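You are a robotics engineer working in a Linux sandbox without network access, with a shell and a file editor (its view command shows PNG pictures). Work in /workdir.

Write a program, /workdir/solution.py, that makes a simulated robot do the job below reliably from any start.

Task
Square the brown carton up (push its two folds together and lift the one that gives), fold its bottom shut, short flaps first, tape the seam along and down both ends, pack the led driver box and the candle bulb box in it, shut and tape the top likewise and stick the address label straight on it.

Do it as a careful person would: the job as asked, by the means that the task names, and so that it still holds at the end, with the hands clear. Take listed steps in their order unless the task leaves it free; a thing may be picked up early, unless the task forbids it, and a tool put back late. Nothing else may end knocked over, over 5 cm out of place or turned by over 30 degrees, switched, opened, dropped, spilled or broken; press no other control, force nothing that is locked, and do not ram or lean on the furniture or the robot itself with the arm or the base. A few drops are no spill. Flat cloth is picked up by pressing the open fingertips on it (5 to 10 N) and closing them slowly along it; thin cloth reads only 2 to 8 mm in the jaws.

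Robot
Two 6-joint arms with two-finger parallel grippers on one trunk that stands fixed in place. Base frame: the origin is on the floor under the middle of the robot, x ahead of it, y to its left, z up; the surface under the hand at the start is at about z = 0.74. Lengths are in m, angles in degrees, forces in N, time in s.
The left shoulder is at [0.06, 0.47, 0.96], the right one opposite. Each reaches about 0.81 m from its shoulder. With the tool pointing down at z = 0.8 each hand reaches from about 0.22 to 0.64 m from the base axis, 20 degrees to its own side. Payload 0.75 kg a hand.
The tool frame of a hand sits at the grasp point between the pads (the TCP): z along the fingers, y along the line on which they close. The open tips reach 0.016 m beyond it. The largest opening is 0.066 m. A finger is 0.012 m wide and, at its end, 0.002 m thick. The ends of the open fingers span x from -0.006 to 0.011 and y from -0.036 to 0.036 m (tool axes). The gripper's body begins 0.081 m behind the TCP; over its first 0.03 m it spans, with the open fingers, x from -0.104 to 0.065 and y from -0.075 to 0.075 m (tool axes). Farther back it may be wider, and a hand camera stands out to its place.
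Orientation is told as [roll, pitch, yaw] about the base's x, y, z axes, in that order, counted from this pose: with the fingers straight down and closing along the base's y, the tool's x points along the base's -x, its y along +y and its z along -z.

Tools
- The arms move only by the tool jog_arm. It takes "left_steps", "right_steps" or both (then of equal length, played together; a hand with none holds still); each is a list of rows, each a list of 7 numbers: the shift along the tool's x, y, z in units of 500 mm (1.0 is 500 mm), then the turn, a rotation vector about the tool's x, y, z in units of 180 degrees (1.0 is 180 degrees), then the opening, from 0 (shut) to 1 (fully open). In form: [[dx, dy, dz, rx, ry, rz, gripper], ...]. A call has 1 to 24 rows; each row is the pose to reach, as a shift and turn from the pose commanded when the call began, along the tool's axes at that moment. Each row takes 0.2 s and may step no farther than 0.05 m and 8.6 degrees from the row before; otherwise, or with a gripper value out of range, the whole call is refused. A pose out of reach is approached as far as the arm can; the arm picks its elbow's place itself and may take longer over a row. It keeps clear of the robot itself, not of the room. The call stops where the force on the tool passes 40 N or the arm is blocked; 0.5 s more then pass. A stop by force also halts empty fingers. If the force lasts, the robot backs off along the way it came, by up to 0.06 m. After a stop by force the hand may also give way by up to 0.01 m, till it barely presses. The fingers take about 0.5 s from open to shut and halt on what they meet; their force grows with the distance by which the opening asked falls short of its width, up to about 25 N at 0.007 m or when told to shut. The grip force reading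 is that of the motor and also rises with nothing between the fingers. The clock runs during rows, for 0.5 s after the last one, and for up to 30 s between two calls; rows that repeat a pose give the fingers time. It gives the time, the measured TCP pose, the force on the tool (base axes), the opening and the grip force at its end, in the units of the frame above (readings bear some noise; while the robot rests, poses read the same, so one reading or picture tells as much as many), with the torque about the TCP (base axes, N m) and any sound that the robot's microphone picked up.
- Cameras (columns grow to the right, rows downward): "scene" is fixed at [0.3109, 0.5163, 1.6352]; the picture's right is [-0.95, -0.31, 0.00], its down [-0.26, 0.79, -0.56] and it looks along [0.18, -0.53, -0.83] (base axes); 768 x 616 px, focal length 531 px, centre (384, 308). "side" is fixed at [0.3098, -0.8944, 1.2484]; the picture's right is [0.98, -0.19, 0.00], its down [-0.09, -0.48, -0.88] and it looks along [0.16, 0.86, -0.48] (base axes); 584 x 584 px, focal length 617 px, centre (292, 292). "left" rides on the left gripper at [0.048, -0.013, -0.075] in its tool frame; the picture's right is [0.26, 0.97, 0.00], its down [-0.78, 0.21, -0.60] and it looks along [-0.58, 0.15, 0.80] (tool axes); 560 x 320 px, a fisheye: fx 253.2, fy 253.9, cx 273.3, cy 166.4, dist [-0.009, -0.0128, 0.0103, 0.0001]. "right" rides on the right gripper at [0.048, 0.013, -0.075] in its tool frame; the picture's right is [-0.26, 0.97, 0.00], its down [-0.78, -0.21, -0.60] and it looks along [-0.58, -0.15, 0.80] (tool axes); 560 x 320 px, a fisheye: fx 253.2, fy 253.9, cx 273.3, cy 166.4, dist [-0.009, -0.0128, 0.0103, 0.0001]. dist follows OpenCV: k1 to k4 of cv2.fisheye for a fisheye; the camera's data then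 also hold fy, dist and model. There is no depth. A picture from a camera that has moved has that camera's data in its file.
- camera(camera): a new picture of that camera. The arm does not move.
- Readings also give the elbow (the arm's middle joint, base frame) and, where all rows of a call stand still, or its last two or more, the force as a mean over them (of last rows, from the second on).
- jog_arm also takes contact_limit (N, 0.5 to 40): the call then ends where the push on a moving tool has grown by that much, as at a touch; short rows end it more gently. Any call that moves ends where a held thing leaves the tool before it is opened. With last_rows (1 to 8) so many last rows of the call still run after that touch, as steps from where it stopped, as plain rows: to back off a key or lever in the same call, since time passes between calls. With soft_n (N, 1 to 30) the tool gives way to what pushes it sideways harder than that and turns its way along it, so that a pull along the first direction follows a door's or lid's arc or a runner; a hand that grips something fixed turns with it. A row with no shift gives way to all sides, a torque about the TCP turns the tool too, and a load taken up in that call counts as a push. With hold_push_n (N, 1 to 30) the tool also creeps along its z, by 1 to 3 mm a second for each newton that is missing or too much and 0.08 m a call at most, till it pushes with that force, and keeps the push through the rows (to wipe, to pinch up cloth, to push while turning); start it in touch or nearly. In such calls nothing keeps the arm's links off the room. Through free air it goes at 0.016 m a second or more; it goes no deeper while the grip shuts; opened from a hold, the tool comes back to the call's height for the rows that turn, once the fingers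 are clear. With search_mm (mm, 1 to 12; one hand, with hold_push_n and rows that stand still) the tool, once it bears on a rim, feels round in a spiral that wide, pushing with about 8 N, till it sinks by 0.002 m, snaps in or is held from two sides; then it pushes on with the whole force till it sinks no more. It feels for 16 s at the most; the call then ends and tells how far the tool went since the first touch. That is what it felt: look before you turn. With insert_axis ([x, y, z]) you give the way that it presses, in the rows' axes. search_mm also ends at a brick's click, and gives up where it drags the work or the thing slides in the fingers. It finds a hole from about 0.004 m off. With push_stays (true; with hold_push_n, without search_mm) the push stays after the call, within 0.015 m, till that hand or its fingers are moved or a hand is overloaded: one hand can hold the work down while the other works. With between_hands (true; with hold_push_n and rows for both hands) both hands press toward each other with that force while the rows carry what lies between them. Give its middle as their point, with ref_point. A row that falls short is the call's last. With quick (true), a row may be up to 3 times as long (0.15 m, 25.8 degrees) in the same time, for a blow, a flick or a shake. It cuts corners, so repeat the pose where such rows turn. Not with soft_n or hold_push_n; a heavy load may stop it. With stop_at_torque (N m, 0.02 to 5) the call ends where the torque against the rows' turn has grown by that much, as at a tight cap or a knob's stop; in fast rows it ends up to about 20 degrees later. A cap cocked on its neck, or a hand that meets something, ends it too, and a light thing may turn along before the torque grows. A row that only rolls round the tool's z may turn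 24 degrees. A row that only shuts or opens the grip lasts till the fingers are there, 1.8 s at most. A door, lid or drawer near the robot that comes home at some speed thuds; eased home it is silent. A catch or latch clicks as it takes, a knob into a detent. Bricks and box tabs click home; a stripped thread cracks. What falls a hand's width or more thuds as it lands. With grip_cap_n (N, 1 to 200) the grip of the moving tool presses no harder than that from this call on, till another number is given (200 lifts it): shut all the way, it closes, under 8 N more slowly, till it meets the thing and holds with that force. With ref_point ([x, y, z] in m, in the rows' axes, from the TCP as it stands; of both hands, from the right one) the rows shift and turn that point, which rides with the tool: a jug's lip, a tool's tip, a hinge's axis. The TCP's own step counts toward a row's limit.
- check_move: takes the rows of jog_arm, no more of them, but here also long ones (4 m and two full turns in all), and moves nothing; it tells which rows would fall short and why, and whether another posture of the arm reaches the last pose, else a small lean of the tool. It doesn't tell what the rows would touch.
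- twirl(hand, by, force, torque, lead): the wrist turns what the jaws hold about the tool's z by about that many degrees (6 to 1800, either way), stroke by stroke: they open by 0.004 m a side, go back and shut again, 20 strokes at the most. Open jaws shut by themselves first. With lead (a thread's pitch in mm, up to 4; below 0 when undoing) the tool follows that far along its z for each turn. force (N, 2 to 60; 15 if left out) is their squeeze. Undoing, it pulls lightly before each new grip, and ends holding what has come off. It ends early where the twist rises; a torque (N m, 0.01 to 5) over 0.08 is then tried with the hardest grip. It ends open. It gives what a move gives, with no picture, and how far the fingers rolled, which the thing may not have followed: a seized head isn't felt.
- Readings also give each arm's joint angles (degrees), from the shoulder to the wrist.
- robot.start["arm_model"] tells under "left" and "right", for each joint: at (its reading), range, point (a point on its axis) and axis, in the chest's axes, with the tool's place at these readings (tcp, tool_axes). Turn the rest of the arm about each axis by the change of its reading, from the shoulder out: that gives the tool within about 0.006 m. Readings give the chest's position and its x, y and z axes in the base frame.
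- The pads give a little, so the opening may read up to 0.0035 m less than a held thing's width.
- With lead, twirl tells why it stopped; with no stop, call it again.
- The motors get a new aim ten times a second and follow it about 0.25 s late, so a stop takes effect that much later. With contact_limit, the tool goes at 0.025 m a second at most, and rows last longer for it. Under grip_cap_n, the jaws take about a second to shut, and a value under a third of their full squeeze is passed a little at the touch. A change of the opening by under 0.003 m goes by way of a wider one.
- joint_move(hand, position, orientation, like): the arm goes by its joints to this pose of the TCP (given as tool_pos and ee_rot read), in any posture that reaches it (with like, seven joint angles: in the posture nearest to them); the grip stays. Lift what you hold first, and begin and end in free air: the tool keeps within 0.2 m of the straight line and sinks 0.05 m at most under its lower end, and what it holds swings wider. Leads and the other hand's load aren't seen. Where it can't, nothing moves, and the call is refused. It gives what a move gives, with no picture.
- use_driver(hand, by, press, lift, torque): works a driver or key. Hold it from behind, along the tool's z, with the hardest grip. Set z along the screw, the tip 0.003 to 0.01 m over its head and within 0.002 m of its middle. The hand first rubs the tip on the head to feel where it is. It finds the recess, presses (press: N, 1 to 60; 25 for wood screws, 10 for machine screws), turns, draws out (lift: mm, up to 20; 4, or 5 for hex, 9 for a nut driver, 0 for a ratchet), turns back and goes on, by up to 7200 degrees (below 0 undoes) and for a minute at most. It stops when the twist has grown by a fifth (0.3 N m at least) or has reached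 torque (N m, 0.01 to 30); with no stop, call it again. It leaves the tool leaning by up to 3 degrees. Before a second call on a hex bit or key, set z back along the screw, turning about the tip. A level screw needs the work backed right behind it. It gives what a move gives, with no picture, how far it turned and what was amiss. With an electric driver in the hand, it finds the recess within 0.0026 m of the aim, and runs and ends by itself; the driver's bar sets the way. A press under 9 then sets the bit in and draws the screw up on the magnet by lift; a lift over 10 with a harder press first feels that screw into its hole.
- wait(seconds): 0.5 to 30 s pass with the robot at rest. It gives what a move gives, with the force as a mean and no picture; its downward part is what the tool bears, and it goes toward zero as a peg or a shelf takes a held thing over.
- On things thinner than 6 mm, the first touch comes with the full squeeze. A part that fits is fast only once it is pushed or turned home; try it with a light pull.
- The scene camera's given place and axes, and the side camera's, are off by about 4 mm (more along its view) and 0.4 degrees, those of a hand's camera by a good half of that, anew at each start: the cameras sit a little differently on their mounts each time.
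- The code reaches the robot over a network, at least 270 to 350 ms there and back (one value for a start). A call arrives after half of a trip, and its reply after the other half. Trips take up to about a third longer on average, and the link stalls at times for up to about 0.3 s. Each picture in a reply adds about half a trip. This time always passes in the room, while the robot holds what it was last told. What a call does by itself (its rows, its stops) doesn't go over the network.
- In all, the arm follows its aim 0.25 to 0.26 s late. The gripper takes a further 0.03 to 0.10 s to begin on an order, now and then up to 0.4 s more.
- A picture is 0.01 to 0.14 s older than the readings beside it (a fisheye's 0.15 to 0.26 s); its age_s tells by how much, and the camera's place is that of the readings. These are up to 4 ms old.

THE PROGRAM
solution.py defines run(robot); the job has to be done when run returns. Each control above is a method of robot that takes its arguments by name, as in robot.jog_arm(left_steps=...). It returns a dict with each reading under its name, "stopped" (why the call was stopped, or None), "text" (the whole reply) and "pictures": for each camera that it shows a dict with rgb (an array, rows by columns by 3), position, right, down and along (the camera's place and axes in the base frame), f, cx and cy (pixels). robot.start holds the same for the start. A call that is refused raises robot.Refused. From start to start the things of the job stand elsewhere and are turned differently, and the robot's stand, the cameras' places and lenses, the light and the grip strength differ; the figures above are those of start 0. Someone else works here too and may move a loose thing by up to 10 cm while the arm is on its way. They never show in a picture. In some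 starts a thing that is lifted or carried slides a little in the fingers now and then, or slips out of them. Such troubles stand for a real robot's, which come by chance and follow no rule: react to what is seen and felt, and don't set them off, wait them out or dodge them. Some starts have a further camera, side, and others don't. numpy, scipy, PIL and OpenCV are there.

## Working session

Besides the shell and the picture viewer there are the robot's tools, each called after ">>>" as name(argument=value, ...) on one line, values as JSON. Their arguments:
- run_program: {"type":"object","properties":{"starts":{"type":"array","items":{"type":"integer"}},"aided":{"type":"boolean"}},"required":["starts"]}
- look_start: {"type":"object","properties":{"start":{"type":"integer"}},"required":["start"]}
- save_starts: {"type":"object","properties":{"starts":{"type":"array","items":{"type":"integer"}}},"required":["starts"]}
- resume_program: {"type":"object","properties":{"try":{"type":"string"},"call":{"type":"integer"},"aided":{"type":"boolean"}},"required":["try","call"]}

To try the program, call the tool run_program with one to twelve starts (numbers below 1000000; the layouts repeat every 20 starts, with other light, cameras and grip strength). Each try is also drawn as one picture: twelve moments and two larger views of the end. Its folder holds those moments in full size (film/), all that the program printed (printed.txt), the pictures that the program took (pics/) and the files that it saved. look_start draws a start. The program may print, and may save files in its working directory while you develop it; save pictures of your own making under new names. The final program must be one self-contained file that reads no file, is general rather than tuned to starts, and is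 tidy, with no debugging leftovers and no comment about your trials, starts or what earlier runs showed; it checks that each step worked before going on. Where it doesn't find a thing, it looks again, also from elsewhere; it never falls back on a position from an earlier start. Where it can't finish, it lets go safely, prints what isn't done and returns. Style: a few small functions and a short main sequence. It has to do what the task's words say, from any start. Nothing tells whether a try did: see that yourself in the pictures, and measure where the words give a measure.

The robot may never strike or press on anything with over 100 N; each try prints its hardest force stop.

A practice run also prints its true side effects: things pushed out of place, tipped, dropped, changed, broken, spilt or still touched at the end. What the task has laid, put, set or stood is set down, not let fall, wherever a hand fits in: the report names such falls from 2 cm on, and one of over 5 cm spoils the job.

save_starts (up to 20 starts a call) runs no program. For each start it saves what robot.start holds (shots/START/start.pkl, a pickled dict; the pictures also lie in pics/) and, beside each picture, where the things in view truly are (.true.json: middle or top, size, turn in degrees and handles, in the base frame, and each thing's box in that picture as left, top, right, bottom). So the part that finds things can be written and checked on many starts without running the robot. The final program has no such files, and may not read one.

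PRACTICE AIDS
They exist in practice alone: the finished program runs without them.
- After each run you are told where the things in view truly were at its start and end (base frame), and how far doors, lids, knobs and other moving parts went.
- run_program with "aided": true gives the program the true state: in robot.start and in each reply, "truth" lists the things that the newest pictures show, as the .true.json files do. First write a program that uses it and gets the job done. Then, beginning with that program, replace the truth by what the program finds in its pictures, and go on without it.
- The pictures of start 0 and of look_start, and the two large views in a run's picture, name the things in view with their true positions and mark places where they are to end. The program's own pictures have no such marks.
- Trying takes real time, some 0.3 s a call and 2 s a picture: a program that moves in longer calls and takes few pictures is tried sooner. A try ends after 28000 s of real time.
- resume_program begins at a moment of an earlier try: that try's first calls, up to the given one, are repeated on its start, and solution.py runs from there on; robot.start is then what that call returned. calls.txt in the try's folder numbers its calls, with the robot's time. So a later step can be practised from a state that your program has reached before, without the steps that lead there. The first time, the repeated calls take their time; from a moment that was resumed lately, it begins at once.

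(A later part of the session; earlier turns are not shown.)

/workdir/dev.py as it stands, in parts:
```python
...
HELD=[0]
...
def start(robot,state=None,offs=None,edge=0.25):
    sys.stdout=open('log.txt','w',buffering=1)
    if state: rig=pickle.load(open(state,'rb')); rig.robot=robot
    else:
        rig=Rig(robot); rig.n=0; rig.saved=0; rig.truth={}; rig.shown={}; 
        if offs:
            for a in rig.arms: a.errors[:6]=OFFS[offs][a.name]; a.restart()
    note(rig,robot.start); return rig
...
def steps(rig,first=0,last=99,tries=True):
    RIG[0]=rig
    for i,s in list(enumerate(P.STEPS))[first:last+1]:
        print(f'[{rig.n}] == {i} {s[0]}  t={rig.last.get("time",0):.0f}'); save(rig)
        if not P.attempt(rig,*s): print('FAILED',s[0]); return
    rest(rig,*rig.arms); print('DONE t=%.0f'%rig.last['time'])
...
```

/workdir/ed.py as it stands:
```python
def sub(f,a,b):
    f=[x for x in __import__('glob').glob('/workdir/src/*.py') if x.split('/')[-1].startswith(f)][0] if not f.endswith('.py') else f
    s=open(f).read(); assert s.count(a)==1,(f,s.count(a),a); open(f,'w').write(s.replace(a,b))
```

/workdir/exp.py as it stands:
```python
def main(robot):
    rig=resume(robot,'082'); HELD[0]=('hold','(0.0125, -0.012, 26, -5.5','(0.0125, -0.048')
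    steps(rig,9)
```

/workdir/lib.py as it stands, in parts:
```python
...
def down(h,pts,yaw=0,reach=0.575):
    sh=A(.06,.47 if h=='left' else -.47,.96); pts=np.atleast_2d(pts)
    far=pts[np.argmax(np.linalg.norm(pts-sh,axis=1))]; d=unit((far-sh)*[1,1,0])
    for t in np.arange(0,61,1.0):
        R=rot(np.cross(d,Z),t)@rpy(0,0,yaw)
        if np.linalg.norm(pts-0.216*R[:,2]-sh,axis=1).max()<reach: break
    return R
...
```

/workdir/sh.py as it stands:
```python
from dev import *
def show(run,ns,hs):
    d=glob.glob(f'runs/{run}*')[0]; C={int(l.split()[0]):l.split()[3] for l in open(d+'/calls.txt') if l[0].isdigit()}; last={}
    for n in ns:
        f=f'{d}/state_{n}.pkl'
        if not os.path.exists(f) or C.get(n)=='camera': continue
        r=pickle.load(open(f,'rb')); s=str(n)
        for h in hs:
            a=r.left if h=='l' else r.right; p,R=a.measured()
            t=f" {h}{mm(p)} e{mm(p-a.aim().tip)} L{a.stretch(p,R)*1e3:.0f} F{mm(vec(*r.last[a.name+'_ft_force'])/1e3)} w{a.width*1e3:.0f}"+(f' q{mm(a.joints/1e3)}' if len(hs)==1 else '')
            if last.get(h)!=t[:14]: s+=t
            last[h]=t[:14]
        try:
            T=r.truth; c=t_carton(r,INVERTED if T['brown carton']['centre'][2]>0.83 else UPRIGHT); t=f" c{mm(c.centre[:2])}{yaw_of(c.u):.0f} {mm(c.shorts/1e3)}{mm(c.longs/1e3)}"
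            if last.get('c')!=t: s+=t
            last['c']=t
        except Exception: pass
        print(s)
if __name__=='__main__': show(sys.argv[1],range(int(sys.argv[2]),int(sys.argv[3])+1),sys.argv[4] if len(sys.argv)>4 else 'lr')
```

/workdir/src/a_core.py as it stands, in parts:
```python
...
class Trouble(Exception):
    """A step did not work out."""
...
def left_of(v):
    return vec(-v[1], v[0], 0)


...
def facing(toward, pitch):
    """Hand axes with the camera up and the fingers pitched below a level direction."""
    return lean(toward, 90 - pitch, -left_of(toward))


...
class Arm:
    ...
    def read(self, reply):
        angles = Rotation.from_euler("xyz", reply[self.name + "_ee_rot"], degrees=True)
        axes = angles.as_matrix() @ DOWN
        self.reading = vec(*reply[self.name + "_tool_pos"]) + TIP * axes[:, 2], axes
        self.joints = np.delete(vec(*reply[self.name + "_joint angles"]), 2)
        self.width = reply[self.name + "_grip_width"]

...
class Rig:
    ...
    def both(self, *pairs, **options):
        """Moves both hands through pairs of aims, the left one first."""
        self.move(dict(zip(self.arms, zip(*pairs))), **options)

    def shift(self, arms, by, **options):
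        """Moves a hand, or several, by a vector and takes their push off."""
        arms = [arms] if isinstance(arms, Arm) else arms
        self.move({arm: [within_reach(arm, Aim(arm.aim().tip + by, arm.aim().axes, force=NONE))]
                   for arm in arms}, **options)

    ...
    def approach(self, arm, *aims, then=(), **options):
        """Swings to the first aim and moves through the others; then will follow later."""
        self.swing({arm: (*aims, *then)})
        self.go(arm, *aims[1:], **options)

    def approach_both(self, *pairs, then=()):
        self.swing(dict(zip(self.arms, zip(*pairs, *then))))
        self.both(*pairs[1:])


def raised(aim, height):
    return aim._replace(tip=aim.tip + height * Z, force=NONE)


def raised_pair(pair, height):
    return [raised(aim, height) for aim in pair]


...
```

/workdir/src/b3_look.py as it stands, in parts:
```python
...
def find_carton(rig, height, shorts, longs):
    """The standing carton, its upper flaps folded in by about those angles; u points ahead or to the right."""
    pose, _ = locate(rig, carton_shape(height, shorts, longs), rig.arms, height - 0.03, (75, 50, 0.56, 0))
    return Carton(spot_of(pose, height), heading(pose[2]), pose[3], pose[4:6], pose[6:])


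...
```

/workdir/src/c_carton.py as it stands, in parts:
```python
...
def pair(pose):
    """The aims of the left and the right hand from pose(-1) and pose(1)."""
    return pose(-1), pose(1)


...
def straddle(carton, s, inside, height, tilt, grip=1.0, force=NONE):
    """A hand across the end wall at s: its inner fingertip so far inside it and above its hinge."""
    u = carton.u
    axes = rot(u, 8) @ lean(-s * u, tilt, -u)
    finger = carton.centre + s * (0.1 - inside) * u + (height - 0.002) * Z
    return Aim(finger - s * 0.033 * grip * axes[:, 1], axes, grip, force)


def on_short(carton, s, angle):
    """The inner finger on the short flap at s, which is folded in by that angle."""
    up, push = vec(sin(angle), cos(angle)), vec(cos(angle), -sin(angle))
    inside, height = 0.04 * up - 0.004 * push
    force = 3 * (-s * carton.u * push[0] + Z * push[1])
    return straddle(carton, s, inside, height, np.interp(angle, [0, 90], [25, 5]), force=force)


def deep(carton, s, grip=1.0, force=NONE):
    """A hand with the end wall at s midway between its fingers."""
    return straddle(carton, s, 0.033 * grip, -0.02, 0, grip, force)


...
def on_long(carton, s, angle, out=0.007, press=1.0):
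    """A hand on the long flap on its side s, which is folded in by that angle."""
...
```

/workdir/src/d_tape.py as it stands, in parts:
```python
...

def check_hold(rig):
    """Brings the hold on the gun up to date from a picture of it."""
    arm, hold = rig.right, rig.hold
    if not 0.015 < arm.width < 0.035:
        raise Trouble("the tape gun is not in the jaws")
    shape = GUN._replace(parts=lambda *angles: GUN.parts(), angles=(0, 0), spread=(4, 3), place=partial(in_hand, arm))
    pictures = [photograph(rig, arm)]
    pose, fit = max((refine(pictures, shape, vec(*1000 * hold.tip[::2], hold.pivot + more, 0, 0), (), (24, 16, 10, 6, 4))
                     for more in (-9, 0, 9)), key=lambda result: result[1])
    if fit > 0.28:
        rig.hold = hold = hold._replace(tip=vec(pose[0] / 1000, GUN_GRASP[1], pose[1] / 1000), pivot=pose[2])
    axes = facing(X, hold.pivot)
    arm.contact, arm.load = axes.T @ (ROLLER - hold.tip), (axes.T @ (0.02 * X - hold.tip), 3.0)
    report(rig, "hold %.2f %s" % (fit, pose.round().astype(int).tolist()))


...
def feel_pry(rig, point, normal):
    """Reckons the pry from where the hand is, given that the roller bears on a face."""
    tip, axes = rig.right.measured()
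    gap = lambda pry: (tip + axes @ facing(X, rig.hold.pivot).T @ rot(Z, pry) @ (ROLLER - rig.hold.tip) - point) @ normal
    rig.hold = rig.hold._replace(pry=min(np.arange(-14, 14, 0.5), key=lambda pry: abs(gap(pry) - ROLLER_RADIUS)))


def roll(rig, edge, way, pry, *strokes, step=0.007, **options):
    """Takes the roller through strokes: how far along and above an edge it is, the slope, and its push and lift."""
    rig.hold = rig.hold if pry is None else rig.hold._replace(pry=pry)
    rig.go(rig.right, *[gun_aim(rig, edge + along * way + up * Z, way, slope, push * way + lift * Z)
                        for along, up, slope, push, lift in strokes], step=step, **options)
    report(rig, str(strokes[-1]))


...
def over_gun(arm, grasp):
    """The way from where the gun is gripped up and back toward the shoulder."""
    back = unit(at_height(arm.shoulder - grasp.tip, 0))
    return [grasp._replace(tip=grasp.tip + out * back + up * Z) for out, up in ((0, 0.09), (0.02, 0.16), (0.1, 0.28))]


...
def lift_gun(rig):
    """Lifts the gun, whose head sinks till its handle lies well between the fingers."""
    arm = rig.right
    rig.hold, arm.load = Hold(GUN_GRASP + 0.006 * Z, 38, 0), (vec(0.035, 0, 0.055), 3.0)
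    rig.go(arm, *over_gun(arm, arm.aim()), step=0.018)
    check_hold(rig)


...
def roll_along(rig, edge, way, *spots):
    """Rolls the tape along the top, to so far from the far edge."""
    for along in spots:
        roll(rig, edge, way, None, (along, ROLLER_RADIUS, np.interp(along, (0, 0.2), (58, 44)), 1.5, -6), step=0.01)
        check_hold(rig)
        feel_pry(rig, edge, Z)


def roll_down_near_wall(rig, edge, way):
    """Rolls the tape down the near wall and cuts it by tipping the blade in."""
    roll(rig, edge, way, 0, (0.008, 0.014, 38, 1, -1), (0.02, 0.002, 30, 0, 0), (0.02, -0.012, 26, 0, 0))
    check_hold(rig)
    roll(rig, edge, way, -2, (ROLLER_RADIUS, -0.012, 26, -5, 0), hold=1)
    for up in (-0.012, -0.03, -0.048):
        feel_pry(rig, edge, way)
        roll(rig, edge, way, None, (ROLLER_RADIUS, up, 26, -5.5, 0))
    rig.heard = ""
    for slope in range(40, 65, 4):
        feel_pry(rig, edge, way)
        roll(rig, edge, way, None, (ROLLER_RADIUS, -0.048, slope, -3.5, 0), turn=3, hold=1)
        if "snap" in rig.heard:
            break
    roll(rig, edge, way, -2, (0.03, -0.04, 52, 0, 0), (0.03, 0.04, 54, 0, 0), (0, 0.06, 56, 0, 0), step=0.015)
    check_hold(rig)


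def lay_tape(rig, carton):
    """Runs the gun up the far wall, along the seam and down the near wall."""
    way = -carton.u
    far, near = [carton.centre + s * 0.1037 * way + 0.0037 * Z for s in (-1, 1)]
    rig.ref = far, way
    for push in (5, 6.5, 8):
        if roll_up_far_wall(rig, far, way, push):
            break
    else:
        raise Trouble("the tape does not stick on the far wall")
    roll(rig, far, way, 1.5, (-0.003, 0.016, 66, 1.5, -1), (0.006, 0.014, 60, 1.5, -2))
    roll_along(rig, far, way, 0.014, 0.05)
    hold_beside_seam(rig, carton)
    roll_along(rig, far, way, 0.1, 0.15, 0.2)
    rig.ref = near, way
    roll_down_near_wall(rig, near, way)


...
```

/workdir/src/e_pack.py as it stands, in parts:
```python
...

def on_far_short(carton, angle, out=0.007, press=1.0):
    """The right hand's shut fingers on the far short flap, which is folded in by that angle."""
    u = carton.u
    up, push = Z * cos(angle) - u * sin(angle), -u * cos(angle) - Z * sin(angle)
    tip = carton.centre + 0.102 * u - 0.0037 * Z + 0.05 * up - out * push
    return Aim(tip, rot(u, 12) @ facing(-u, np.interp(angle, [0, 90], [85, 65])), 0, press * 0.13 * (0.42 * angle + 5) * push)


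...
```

View /workdir/v/a.png

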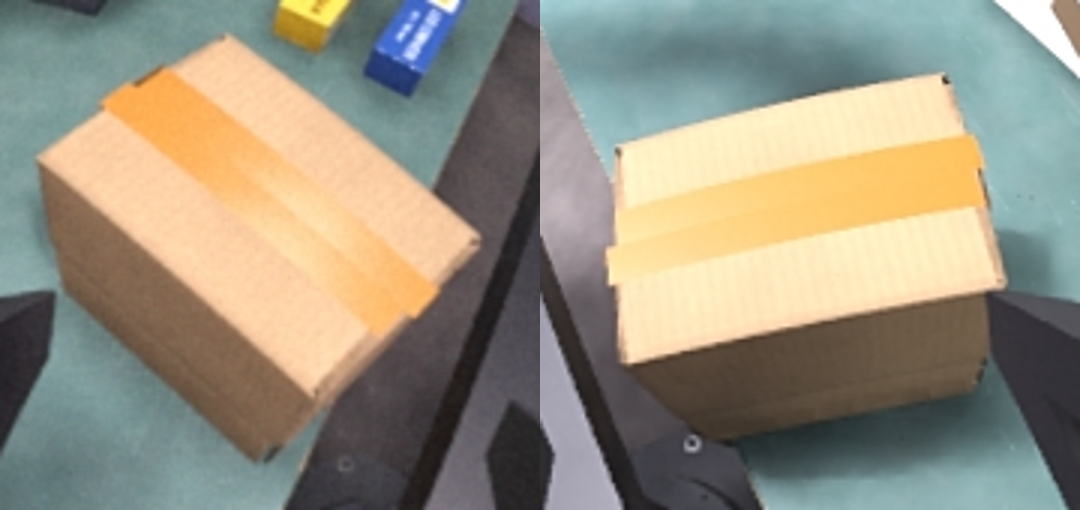

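```bash
cd /workdir && python3 sh.py 083 360 377; python3 sh.py 084 278 290 r; cat dry.py | head -80
```

```text
361 l[183 59 936] e[-1 -1 1] L430 F[-1 8 -2] w66 r[454 -81 952] e[-1 0 2] L557 F[-9 -8 -3] w0 c[344 2]-28 [0 0][-34 -35]
362 l[184 62 876] e[0 1 0] L407 F[1 -2 4] w66 r[453 -80 889] e[-3 1 -1] L537 F[1 0 2] w0
363 l[248 23 843] e[-4 -1 0] L499 F[-4 9 4] w66 r[385 -50 846] e[5 -7 -1] L525 F[-7 -10 10] w0 c[345 1]-28 [85 86][-34 -35]
364 l[249 22 840] e[4 -6 19] L508 F[-4 12 22] w65 r[386 -50 833] e[6 -7 -1] L522 F[1 -1 14] w0 c[345 1]-27 [91 104][-34 -36]
365 l[241 25 823] e[-4 -2 2] L507 F[-3 4 3] w6 r[384 -49 827] e[4 -7 -7] L522 F[2 1 8] w0 c[344 2]-26 [172 111][-34 -40]
366 l[245 25 822] e[0 -2 1] L507 F[-1 4 1] w66 c[344 2]-27 [119 112][-34 -41]
367 l[239 27 854] e[2 -3 3] L507 F[3 -10 -2] w66 r[384 -50 826] e[4 -7 -8] L522 F[1 1 7] w0 c[344 2]-27 [95 112][-34 -41]
368 l[238 30 937] e[0 -1 1] L530 F[1 0 -5] w66 c[344 2]-27 [94 112][-34 -41]
369 l[371 142 965] e[0 1 0] L440 F[2 0 3] w46 c[344 2]-27 [94 113][-34 -42]
370 l[365 127 875] e[1 -1 0] L429 F[2 0 2] w46 r[383 -50 825] e[3 -8 -9] L521 F[0 0 6] w0 c[344 2]-27 [94 114][-34 -42]
371 l[315 38 841] e[0 5 -9] L440 F[-6 6 1] w46 r[382 -50 823] e[1 -7 -11] L521 F[0 0 4] w0 c[334 -55]-8 [94 112][-25 -35]
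372 l[315 40 830] e[-1 7 -21] L440 F[-2 3 3] w46 r[382 -50 822] e[1 -8 -12] L521 F[0 -1 4] w0 c[334 -55]-8 [94 112][-26 -35]
373 r[374 -61 938] e[3 -1 4] L529 F[1 1 -3] w0 c[334 -55]-8 [94 68][-26 -35]
374 l[314 39 829] e[-1 7 -22] L440 F[0 1 2] w46 r[307 -135 963] e[-2 0 -1] L329 F[5 5 0] w46
375 r[314 -122 875] e[-1 -1 1] L305 F[0 0 2] w46 c[334 -55]-8 [94 68][-26 -42]
376 l[314 40 828] e[-1 7 -22] L440 F[-1 1 2] w46 r[361 -28 845] e[-3 -2 -6] L404 F[-3 -4 4] w46 c[334 -55]-8 [94 94][-26 -35]
377 l[354 105 959] e[2 1 0] L437 F[0 0 -4] w46 r[326 -99 957] e[-1 -1 -2] L361 F[4 5 -2] w46 c[334 -55]-9 [94 68][-26 -35]
278 r[703 -419 912] e[1 0 4] L551 F[-8 -2 1] w53 q[12 42 60 -29 51 -126] c[344 -43]-18 [112 112][91 91]
279 r[723 -419 841] e[1 -1 3] L559 F[-11 -2 3] w53 q[11 51 57 -32 46 -123]
281 r[722 -416 752] e[1 0 4] L555 F[-11 -3 3] w53 q[12 59 58 -38 37 -115]
282 r[721 -416 751] e[1 1 3] L556 F[-9 -2 3] w22 q[12 59 58 -38 37 -115]
283 r[713 -420 753] e[0 0 0] L555 F[1 1 -1] w22 q[12 58 59 -36 40 -118] c[344 -44]-19 [112 112][89 89]
284 r[705 -419 753] e[0 0 0] L551 F[3 1 -2] w22 q[12 58 60 -36 41 -119] c[344 -44]-18 [112 112][88 88]
285 c[346 -50]-19 [111 111][63 56]
286 c[346 -51]-18 [111 111][54 54]
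287
288 r[707 -419 757] e[2 0 5] L551 F[3 1 -5] w53 q[12 57 60 -36 40 -119]
289 r[690 -408 809] e[5 0 13] L534 F[13 4 -5] w53 q[13 48 67 -36 42 -117]
290 r[681 -407 1071] e[-4 1 11] L571 F[3 0 -2] w53 q[14 31 50 -27 66 -133]
"""run exp.py against ideal kinematics with ideal things"""
import re,tempfile
from dev import *
import dev
from scipy.spatial.transform import Rotation as Rot
src=open('/workdir/exp.py').read(); m=None
BODY=np.array([[0,0,0],[-.035,.075,-.097],[-.035,-.075,-.097],[.025,.075,-.097],[.025,-.075,-.097],[.065,0.02,-.095],[.065,-0.02,-.095],[-.11,.02,-.094],[-.11,-.02,-.094],[-.11,0,-.146],[0,0,-.2]])
class Fake:
    class Refused(Exception): pass
    def __init__(s):
        if m: r=pickle.load(open(m.group(1),'rb')); s.start=dict(r.last,truth=list(r.truth.values())); s.arms={a.name:a for a in r.arms}
        else:
            s.start=pickle.load(open('/workdir/shots/10/start.pkl','rb')); s.start['truth']=json.load(open('/workdir/shots/10/pics/000_scene.true.json'))['things']; s.arms={h:Arm(h,s.start) for h in('left','right')}
        s.st=dict(s.start); s.sent={h:a.sent for h,a in s.arms.items()}; s.n=0; s.rows=0
    def out(s,**k): return dict(s.st,stopped=None,text='time\nheard: rip, snap',**k)
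    def put(s,h,p,R):
        s.sent[h]=(p,R)
    def sync(s):
        rig=sys._getframe(2).f_locals['self']
        for a in rig.arms:
            q=a.planned-a.errors[:6]; p,R=a.forward(q); s.st[a.name+'_tool_pos']=list(p-TIP*R[:,2]); s.st[a.name+'_joint angles']=list(np.insert(q,2,0))
            s.st[a.name+'_ee_rot']=list(Rot.from_matrix(R@DOWN).as_euler('xyz',degrees=True))
    def jog_arm(s,**k):
        B={h:[s.sent[h]]*24 for h in s.sent}; w=sys._getframe(1); names=[f.name for f in traceback.extract_stack() if f.filename[1]=='_' and f.filename[0]!='a']; tag=names[-1] if names else ''
        for h in('left','right'):
            p0,R0=s.sent[h]; p0=p0-TIP*R0[:,2]; last=(p0,R0); L=[]
            for r in k.get(h+'_steps',[]):
                p,R=p0+R0@vec(*r[:3])*.5,R0@rot(vec(*r[3:6]),180)
                if norm(p-last[0])>0.05 or norm(turn_between(R,last[1]))>8.6: print('DRY: row too long',h,tag)
                s.sent[h]=(p+TIP*R[:,2],R); last=(p,R); L.append(s.sent[h]); s.rows+=1
            if L: B[h]=L; s.st[h+'_grip_width']=0.022 if 'tape_seam' in names else 0.05 if 'box' in tag else 0.0 if 'label' in tag else 0.005
        n=len(k.get('left_steps') or k['right_steps']); pts={h:np.array([p+BODY@R.T for p,R in B[h][:n]]) for h in B}
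        d=np.linalg.norm(pts['left'][:,1:,None]-pts['right'][:,None,1:],axis=-1).min()
        if d<0.035: print('DRY: hands near %.3f'%d,tag)
        rg=sys._getframe(1).f_locals['self']
        if rg.right.load[1]>2 and 'swing' in [f.name for f in traceback.extract_stack()]:
            G=np.array([p+(np.array([[.19,-.03,.015],[.09,.03,.015],[-.1,0,.015]])@facing(X,36))@R.T for p,R in B['right'][:n]]).reshape(-1,3)
            for name,bad in (('low',G[:,2]<0.85),('carton',(np.linalg.norm(G[:,:2]-work_place(rg)[0][:2],axis=1)<0.12)&(G[:,2]<0.94)),('leaflet',(G[:,0]>0.62+(G[:,2]-0.74)*0.5)&(G[:,1]>-0.12)&(G[:,2]<1.04)),('left',np.linalg.norm(G[:,None]-pts['left'][-1],axis=2).min(1)<0.07)):
                if bad.any(): print('DRY: gun',name,mm(G[bad][0]),tag)
        for h in B:
            if h+'_steps' not in k: continue
            Q=pts[h][:,1:].reshape(-1,3)
            if Q[:,2].min()<0.755: print('DRY: body low',h,mm(Q[Q[:,2].argmin()]),tag)
            bad=Q[(Q[:,0]<0.187)&(Q[:,2]<0.85)]
            if len(bad): print('DRY: platform',h,mm(bad[0]),tag)
            bad=Q[(Q[:,0]>0.62+(Q[:,2]-0.74)*0.7)&(Q[:,1]>-0.1)]
            if len(bad): print('DRY: leaflet',h,mm(bad[0]),tag)
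        s.sync(); return s.out()
    def joint_move(s,**k):
        R=Rot.from_euler('xyz',k['orientation'],degrees=True).as_matrix()@DOWN; s.sent[k['hand']]=(vec(*k['position'])+TIP*R[:,2],R); s.sync(); return s.out()
    def wait(s,seconds): return s.out()
    def camera(s,camera): return s.out(pictures={camera:{'rgb':0}})
def ideal(T,edge):
    """perception that returns what each step expects"""
    th=lambda n:Thing(vec(*T[n]['centre']),heading(T[n]['yaw']))
    def survey(rig): rig.edge=edge; rest(rig,*rig.arms); rig.places.update({b.name:th(b.name).centre for b in BOXES}); rig.todo=[2,33,85,85]
    def carton(rig,h,*a):
        who=sys._getframe(1).f_code.co_name; p,u=work_place(rig)
        if who=='fold_bottom_shorts': p,u=vec(p[0]+0.015,0.02,0),-Y
        elif h>0.88: p,u=taping_place(rig)
        p,u=getattr(rig,'moved',(p,u))
        c=Carton(at_height(p,h),u,0,vec(0,0),vec(0,0)); P.look(rig,rig.arms,c.centre-0.03*Z,(75,50,.56,0)); return c
    mv=P.move_carton
    def move(rig,c,p,u): mv(rig,c,p,u); rig.moved=p,u
    P.move_carton=move; P.photograph=lambda rig,arm:None; P.find_carton=carton
    goal=lambda rig:vec(np.clip(rig.edge + 0.1, 0.365, 0.41), 0.04, TABLE)
    def flat(rig,arms): P.look(rig,arms,goal(rig),(62,54,.54,0)); return Thing(goal(rig),-Y)
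    def tube(rig): t=Tube(goal(rig)+0.07*Y,-Y,rig.todo.pop(0)); P.look(rig,rig.arms,t.centre+0.05*Z,(68,50,.56,0)); return t
    def thing(rig,shape,height,view,enough=0):
        t=th({'tape gun':'blue tape gun'}.get(shape.name,shape.name))
        if shape in BOXES and norm(rig.places[shape.name]-t.centre)>0.004: t=Thing(rig.places[shape.name],Y)
        P.look(rig,[rig.right],t.centre,view); return t
    P.refine=lambda pictures,shape,pose,*a:(vec(-45,-12,float(os.environ.get('PIV',36)),0,0),1); P.find_flat=flat; P.find_tube=tube; P.find_thing=thing; P.confirm=lambda rig,arm,shape,t:t
    P.STEPS[:]=[(s[0],{'survey':survey,'calibrate':lambda rig:0}.get(s[1].__name__,s[1]),*s[2:]) for s in P.STEPS]
    if os.path.exists('/workdir/dry_more.py'): exec(open('/workdir/dry_more.py').read(),globals())
os.chdir(tempfile.mkdtemp()); so=sys.stdout; dev.save=lambda rig:0
LAY=int(sys.argv[1]); L=pickle.load(open('/workdir/LAY.pkl','rb'))[LAY]; ideal(L,L['edge'])
_sw=Rig.swing
def sw(rig,paths):
    _sw(rig,paths)
```

```bash
cd /workdir; grep -n "STOPPED\|>> 283" runs/084_start7/log.txt | head; grep -E "^28[2-4] " runs/084_start7/calls.txt | cut -c1-700; sed -n 80,140p dry.py; cat runs/084_start7/printed.txt | head
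```

```text
6:  STOPPED 283 jog_arm stopped in row 4 (right hand): the force on the tool passed its limit at 40 N (the readings are from after the stop); the commande
7:  STOPPED 284 jog_arm stopped in row 4 (right hand): the force on the tool passed its limit at 40 N (the readings are from after the stop); the commande
14:  STOPPED 311 jog_arm stopped in row 5 (right hand): the force on the tool passed its limit at 40 N (the readings are from after the stop); the commande
15:  STOPPED 312 jog_arm stopped in row 4 (right hand): the force on the tool passed its limit at 40 N (the readings are from after the stop); the commande
22:  STOPPED 339 jog_arm stopped in row 5 (right hand): the force on the tool passed its limit at 40 N (the readings are from after the stop); the commande
23:  STOPPED 340 jog_arm stopped in row 4 (right hand): the force on the tool passed its limit at 40 N (the readings are from after the stop); the commande
282 774.2 s jog_arm
283 775.9 s jog_arm
284 777.4 s jog_arm
    _sw(rig,paths)
    if len(sys.argv)>2: print('  swing',traceback.extract_stack()[-3].name,*[a.name[0]+str(a.planned.round().astype(int).tolist()) for a in paths])
Rig.swing=sw
_pl=Rig.play
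def pl(rig,tracks,**k):
    names=[f.name for f in traceback.extract_stack() if f.filename[1]=='_']
    if 'swing' not in names:
        for a,t in tracks.items():
            Q=np.array([a.planned]+[x[0] for x in t]); m=min((Q-LOW).min(),(HIGH-Q).min()); st=max(a.stretch(*a.forward(q)) for q in Q)
            if abs(Q[:,4]).min()<10 or m<8 or st>0.585: print('DRY:',[n for n in names if n not in('move','go','both','g')][-2:],a.name,'q4 %.0f margin %.0f stretch %.3f'%(abs(Q[:,4]).min(),m,st),Q[0].round().astype(int).tolist(),Q[-1].round().astype(int).tolist())
    _pl(rig,tracks,**k)
Rig.play=pl
F=Fake()
try: rig=start(F); steps(rig); err='ok'
except Exception: err=traceback.format_exc()[-900:]
sys.stdout=so; L=open('log.txt').read().split('\n')
L=[l[:200] for l in L if l.startswith(('DRY','FAILED')) and re.search(os.environ.get('G',''),l) or l[:1].islower() or (len(sys.argv)>2 and 'swing' in l and not l.startswith('['))]
print('\n'.join(l for i,l in enumerate(L) if l not in L[max(i-3,0):i]),err,F.rows,'rows')
```

```bash
cd /workdir && python3 - <<'E'
from ed import sub
sub('d','''    rig.go(arm, *over_gun(arm, arm.aim()), step=0.018)
    check_hold(rig)''','''    way = over_gun(arm, arm.aim())
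    rig.go(arm, way[0], step=0.006)
    rig.go(arm, *way[1:], step=0.014)
    check_hold(rig)''')
sub('d',"    if fit > 0.28:","    if fit > 0.45:")
sub('d','''        check_hold(rig)
        feel_pry(rig, edge, Z)
''','''        feel_pry(rig, edge, Z)
''')
sub('d','''    roll(rig, edge, way, 0, (0.008, 0.014, 38, 1, -1), (0.02, 0.002, 30, 0, 0), (0.02, -0.012, 26, 0, 0))
    check_hold(rig)
    roll(rig, edge, way, -2, (ROLLER_RADIUS, -0.012, 26, -5, 0), hold=1)
    for up in (-0.012, -0.03, -0.048):
''','''    roll(rig, edge, way, rig.hold.pry - 1.5, (-0.018, ROLLER_RADIUS, 30, 0.5, -4), turn=4)
    feel_pry(rig, edge, Z)
    roll(rig, edge, way, None, (-0.003, ROLLER_RADIUS, 28, 0.5, -3.5), step=0.004)
    roll(rig, edge, way, 0, (0.008, 0.011, 27, -1, -2), (0.014, 0.002, 26, -2, -1), step=0.004)
    roll(rig, edge, way, -3, (ROLLER_RADIUS, -0.006, 26, -5, 0), hold=1)
    for up in (-0.008, -0.028, -0.048):
''')
sub('d','''(0.03, 0.04, 54, 0, 0), (0, 0.06, 56, 0, 0), step=0.015)
    check_hold(rig)''','''(0.03, 0.04, 54, 0, 0), (0, 0.06, 56, 0, 0), step=0.015)''')
sub('d',"    roll_along(rig, far, way, 0.1, 0.15, 0.2)","    check_hold(rig)\n    roll_along(rig, far, way, 0.1, 0.15, 0.18)")
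s=open('src/e_pack.py').read()
i=s.index('def on_far_short')
s=s[:i]+'''def fold_top_shorts(rig, carton):
    """Folds the short flaps in. The near one is creased; the boxes hinder that at the far one, which stays held."""
    aside = carton._replace(centre=carton.centre - 0.022 * left_of(carton.u))
    ready = pair(lambda s: straddle(aside, s, -0.04, 0.048, 25))
    held = straddle(aside, 1, 0.05, -0.007, -8, 0.6, -14 * Z)
    rig.approach_both(raised_pair(ready, 0.07), ready)
    rig.both(*[pair(lambda s: on_short(aside, s, a)) for a in range(0, 76, 15)], step=0.012)
    rig.both((on_short(aside, -1, 90), straddle(aside, 1, 0.05, 0.012, 0, 0.6, -3 * Z)), step=0.008, hold=1)
    rig.both((deep(aside, -1, 1, -2 * carton.u - 3.5 * Z), held), step=0.008, hold=1)
    rig.go(rig.left, deep(aside, -1, 0), hold=3)
    if not 0.002 < rig.left.width < 0.012:
        raise Trouble("the near short flap is not pinched")
    rig.go(rig.left, deep(aside, -1), hold=1)
    rig.go(rig.left, straddle(aside, -1, 0.025, 0.01, 0), step=0.015)
    rig.shift(rig.left, 0.085 * Z)


def fold_long(rig, arm, carton):
    """Folds the long flap on that hand's side, and stays on it."""
    s = -arm.side
    ready = on_long(carton, s, -35, 0.025, 0)
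    rig.approach(arm, raised(ready._replace(tip=ready.tip - 0.015 * s * left_of(carton.u)), 0.09), ready)
    rig.go(arm, *[on_long(carton, s, a) for a in range(-30, 91, 15)], step=0.012)
    rig.go(arm, Aim(force=-12 * Z))


def fold_top(rig):
    """Folds the top flaps, the short ones first, and creases them so that they stay half shut."""
    carton = find_carton(rig, UPRIGHT, 0, -35)
    near, far = [carton._replace(centre=carton.centre + along * carton.u) for along in (-0.035, 0)]
    fold_top_shorts(rig, carton)
    fold_long(rig, rig.left, near)
    rig.shift(rig.right, 0.1 * Z - 0.02 * left_of(carton.u))
    fold_long(rig, rig.right, far)
    rig.both((on_long(near, -1, 40, 0.015, 0), on_long(far, 1, 40, 0.015, 0)),
             raised_pair((on_long(near, -1, 0, 0.025, 0), on_long(far, 1, 0, 0.025, 0)), 0.06))
'''
open('src/e_pack.py','w').write(s)
E
cat > exp.py <<'E'
def main(robot):
    rig=start(robot); HELD[0]=('hold','(0.18,','(-0.003, 0.0125','(0.014, 0.002','(0.0125, -0.008','(0.0125, -0.048, 26')
    steps(rig)
E
for l in 10 0 1 7; do echo L$l; python3 dry.py $l | cut -c1-170; done
```

```text
L10
DRY: ['grip_gun', 'approach'] right q4 30 margin 4 stretch 0.459 [-3, 20, 94, 5, 38, 171] [-3, 30, 93, 6, 30, 170]
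DRY: ['tape_seam', 'grip_gun'] right q4 18 margin 5 stretch 0.459 [-3, 30, 93, 6, 30, 170] [-3, 41, 94, 9, 18, 166]
DRY: ['tape_seam', 'lift_gun'] right q4 18 margin 5 stretch 0.459 [-3, 41, 94, 9, 18, 166] [-3, 30, 93, 6, 30, 170]
DRY: ['tape_seam', 'lift_gun'] right q4 30 margin 3 stretch 0.459 [-3, 30, 93, 6, 30, 170] [-3, -1, 99, 4, 54, 172]
DRY: ['return_gun', 'approach'] right q4 30 margin 3 stretch 0.461 [-3, 0, 98, 4, 54, 172] [-3, 30, 92, 6, 30, 170]
DRY: ['tape_seam', 'return_gun'] right q4 18 margin 5 stretch 0.461 [-3, 30, 92, 6, 30, 170] [-3, 40, 94, 9, 18, 166]
DRY: ['return_gun', 'shift'] right q4 18 margin 8 stretch 0.456 [-3, 40, 94, 9, 18, 166] [-3, 28, 101, 8, 23, 167]
DRY: ['return_gun', 'shift'] right q4 23 margin 4 stretch 0.459 [-3, 28, 101, 8, 23, 167] [-3, 17, 93, 4, 42, 171]
DRY: platform right [184 -153 828] turn_over
fold the top flaps: the right hand cannot reach there
FAILED fold the top flaps ok 2917 rows
L0
DRY: ['pick_box', 'approach'] right q4 76 margin 19 stretch 0.588 [42, 48, 39, 0, 93, -116] [42, 51, 53, 0, 76, -116]
DRY: ['tape_seam', 'lift_gun'] right q4 42 margin 7 stretch 0.539 [2, 45, 66, -7, 42, -166] [3, 15, 78, -6, 59, -168]
DRY: ['return_gun', 'approach'] right q4 43 margin 7 stretch 0.541 [3, 15, 77, -6, 60, -168] [2, 45, 65, -7, 43, -166]
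DRY: ['attempt', 'turn_over'] right q4 10 margin 18 stretch 0.288 [57, 26, 134, 17, -35, 151] [54, -17, 144, 28, -10, 135]
fold the top flaps: the right hand cannot reach there
FAILED fold the top flaps ok 2819 rows
L1
DRY: ['grip_gun', 'approach'] right q4 37 margin 6 stretch 0.507 [1, 29, 79, -5, 44, -169] [1, 38, 77, -6, 37, -168]
DRY: ['tape_seam', 'grip_gun'] right q4 26 margin 7 stretch 0.507 [1, 38, 77, -6, 37, -168] [1, 48, 79, -8, 26, -166]
DRY: ['tape_seam', 'lift_gun'] right q4 26 margin 7 stretch 0.507 [1, 48, 79, -8, 26, -166] [1, 38, 77, -6, 37, -168]
DRY: ['tape_seam', 'lift_gun'] right q4 37 margin 5 stretch 0.507 [1, 38, 77, -6, 37, -168] [1, 9, 87, -5, 57, -170]
DRY: ['return_gun', 'approach'] right q4 37 margin 5 stretch 0.509 [1, 9, 86, -5, 57, -170] [1, 39, 77, -6, 37, -168]
DRY: ['tape_seam', 'return_gun'] right q4 27 margin 7 stretch 0.509 [1, 39, 77, -6, 37, -168] [1, 48, 78, -8, 27, -166]
DRY: ['return_gun', 'shift'] right q4 30 margin 6 stretch 0.505 [1, 36, 87, -8, 30, -166] [1, 26, 78, -5, 48, -169]
DRY: platform right [184 -153 828] turn_over
fold the top flaps: the right hand cannot reach there
FAILED fold the top flaps ok 2894 rows
L7
DRY: platform right [184 -153 828] turn_over
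fold the top flaps: the right hand cannot reach there
FAILED fold the top flaps ok 2993 rows
```

```bash
cd /workdir && python3 - <<'E'
from ed import sub
sub('c','def on_short(carton, s, angle):','def on_short(carton, s, angle, tilt=25, grip=1.0):')
sub('c','np.interp(angle, [0, 90], [25, 5]), force=force)','np.interp(angle, [0, 90], [tilt, tilt / 5]), grip, force)')
sub('e','''    ready = pair(lambda s: straddle(aside, s, -0.04, 0.048, 25))
''','''    ready = straddle(aside, -1, -0.04, 0.048, 25), straddle(aside, 1, -0.035, 0.048, -5, 0.6)
''')
sub('e','''    rig.approach_both(raised_pair(ready, 0.07), ready)
    rig.both(*[pair(lambda s: on_short(aside, s, a)) for a in range(0, 76, 15)], step=0.012)''','''    rig.approach_both(raised_pair(ready, 0.045), ready)
    rig.both(*[(on_short(aside, -1, a), on_short(aside, 1, a, -5, 0.6)) for a in range(0, 76, 15)], step=0.012)''')
E
for l in 10 0 1 7; do echo L$l; G='fold|label|platform|near|taping' python3 dry.py $l | cut -c1-170; done
```

```text
L10
DRY: platform right [184 -153 828] turn_over
DRY: hands near 0.033 fold_top_shorts
DRY: hands near 0.017 fold_top_shorts
DRY: hands near 0.012 fold_top_shorts
DRY: hands near 0.022 fold_top_shorts
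DRY: hands near 0.026 fold_top_shorts
DRY: hands near 0.020 fold_long
DRY: hands near 0.009 fold_long
DRY: ['fold_long', 'approach'] right q4 7 margin 47 stretch 0.326 [54, -9, 126, 15, 24, -21] [54, 5, 131, 51, 7, -57]
DRY: ['fold_top', 'fold_long'] right q4 7 margin 47 stretch 0.403 [54, 5, 131, 51, 7, -57] [57, 23, 108, 24, 10, -29]
DRY: platform left [165 76 844] hold_seam
DRY: platform right [183 84 850] lay_label ok 4540 rows
L0
DRY: hands near 0.033 fold_top_shorts
DRY: hands near 0.017 fold_top_shorts
DRY: hands near 0.010 fold_top_shorts
DRY: hands near 0.020 fold_top_shorts
DRY: hands near 0.025 fold_top_shorts
DRY: hands near 0.017 fold_long
DRY: hands near 0.008 fold_long
DRY: ['fold_long', 'approach'] right q4 8 margin 48 stretch 0.331 [49, -8, 125, 16, 24, -23] [49, 6, 130, 51, 8, -58]
DRY: ['fold_top', 'fold_long'] right q4 8 margin 46 stretch 0.409 [49, 6, 130, 51, 8, -58] [52, 24, 106, 25, 11, -30] ok 4489 rows
L1
DRY: platform right [184 -153 828] turn_over
DRY: hands near 0.033 fold_top_shorts
DRY: hands near 0.017 fold_top_shorts
DRY: hands near 0.012 fold_top_shorts
DRY: hands near 0.022 fold_top_shorts
DRY: hands near 0.026 fold_top_shorts
DRY: hands near 0.020 fold_long
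DRY: hands near 0.009 fold_long
DRY: ['fold_long', 'approach'] right q4 7 margin 47 stretch 0.326 [54, -9, 126, 15, 24, -21] [54, 5, 131, 51, 7, -57]
DRY: ['fold_top', 'fold_long'] right q4 7 margin 47 stretch 0.403 [54, 5, 131, 51, 7, -57] [57, 23, 108, 24, 10, -29]
DRY: platform left [165 76 844] hold_seam
DRY: platform right [183 84 850] lay_label ok 4485 rows
L7
DRY: platform right [184 -153 828] turn_over
DRY: hands near 0.033 fold_top_shorts
DRY: hands near 0.017 fold_top_shorts
DRY: hands near 0.012 fold_top_shorts
DRY: hands near 0.022 fold_top_shorts
DRY: hands near 0.026 fold_top_shorts
DRY: hands near 0.020 fold_long
DRY: hands near 0.009 fold_long
DRY: ['fold_long', 'approach'] right q4 7 margin 47 stretch 0.326 [54, -9, 126, 15, 24, -21] [54, 5, 131, 51, 7, -57]
DRY: ['fold_top', 'fold_long'] right q4 7 margin 47 stretch 0.403 [54, 5, 131, 51, 7, -57] [57, 23, 108, 24, 10, -29]
DRY: platform left [165 76 844] hold_seam
DRY: platform right [183 84 850] lay_label ok 4647 rows
```

```bash
cd /workdir && python3 - <<'E'
from ed import sub
sub('c','def on_short(carton, s, angle, tilt=25, grip=1.0):','def on_short(carton, s, angle):')
sub('c','np.interp(angle, [0, 90], [tilt, tilt / 5]), grip, force)','np.interp(angle, [0, 90], [25, 5]), force=force)')
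s=open('src/e_pack.py').read()
i=s.index('def fold_top_shorts'); j=s.index('    rig.go(rig.left, deep(aside, -1, 0), hold=3)')
s=s[:i]+'''def on_far_short(carton, angle, out=0.006, press=1.0):
    """The right hand's shut fingers on the far short flap, ever nearer its hinge, so as to weigh the carton down."""
    u, radius = carton.u, np.interp(angle, [30, 100], [0.05, 0.026])
    up, push = Z * cos(angle) - u * sin(angle), -u * cos(angle) - Z * sin(angle)
    return Aim(carton.centre + 0.102 * u - 0.0037 * Z + radius * up - out * push,
               rot(u, 12) @ facing(-u, np.interp(angle, [0, 90], [85, 65])), 0,
               press * 0.0068 * (0.42 * angle + 5) / radius * push)


def fold_top_shorts(rig, carton):
    """Folds the short flaps in. The near one is creased; the boxes hinder that at the far one, which stays held."""
    aside = carton._replace(centre=carton.centre - 0.022 * left_of(carton.u))
    ready = straddle(aside, -1, -0.04, 0.048, 25), on_far_short(aside, 0, 0.035, 0)
    rig.approach_both(raised_pair(ready, 0.06), ready)
    rig.both(*[(on_short(aside, -1, a), on_far_short(aside, a)) for a in range(0, 91, 15)], step=0.012)
    rig.both((deep(aside, -1, 1, -2 * carton.u - 3.5 * Z), on_far_short(aside, 102, 0.003)), step=0.008, hold=1)
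'''+s[j:]
s=s.replace("for along in (-0.035, 0)]","for along in (-0.035, 0.02)]")
open('src/e_pack.py','w').write(s)
E
for l in 10 0; do echo L$l; G='fold|label|platform|near|taping' python3 dry.py $l | cut -c1-170; done
```

```text
L10
DRY: platform right [184 -153 828] turn_over
DRY: ['fold_long', 'approach'] right q4 10 margin 48 stretch 0.329 [50, -8, 125, 20, 25, -29] [50, 5, 130, 57, 10, -67]
DRY: ['fold_top', 'fold_long'] right q4 10 margin 46 stretch 0.406 [50, 5, 130, 57, 10, -67] [54, 24, 107, 32, 11, -38]
DRY: platform left [165 76 844] hold_seam
DRY: platform right [183 84 850] lay_label ok 4508 rows
L0
 ok 4461 rows
```

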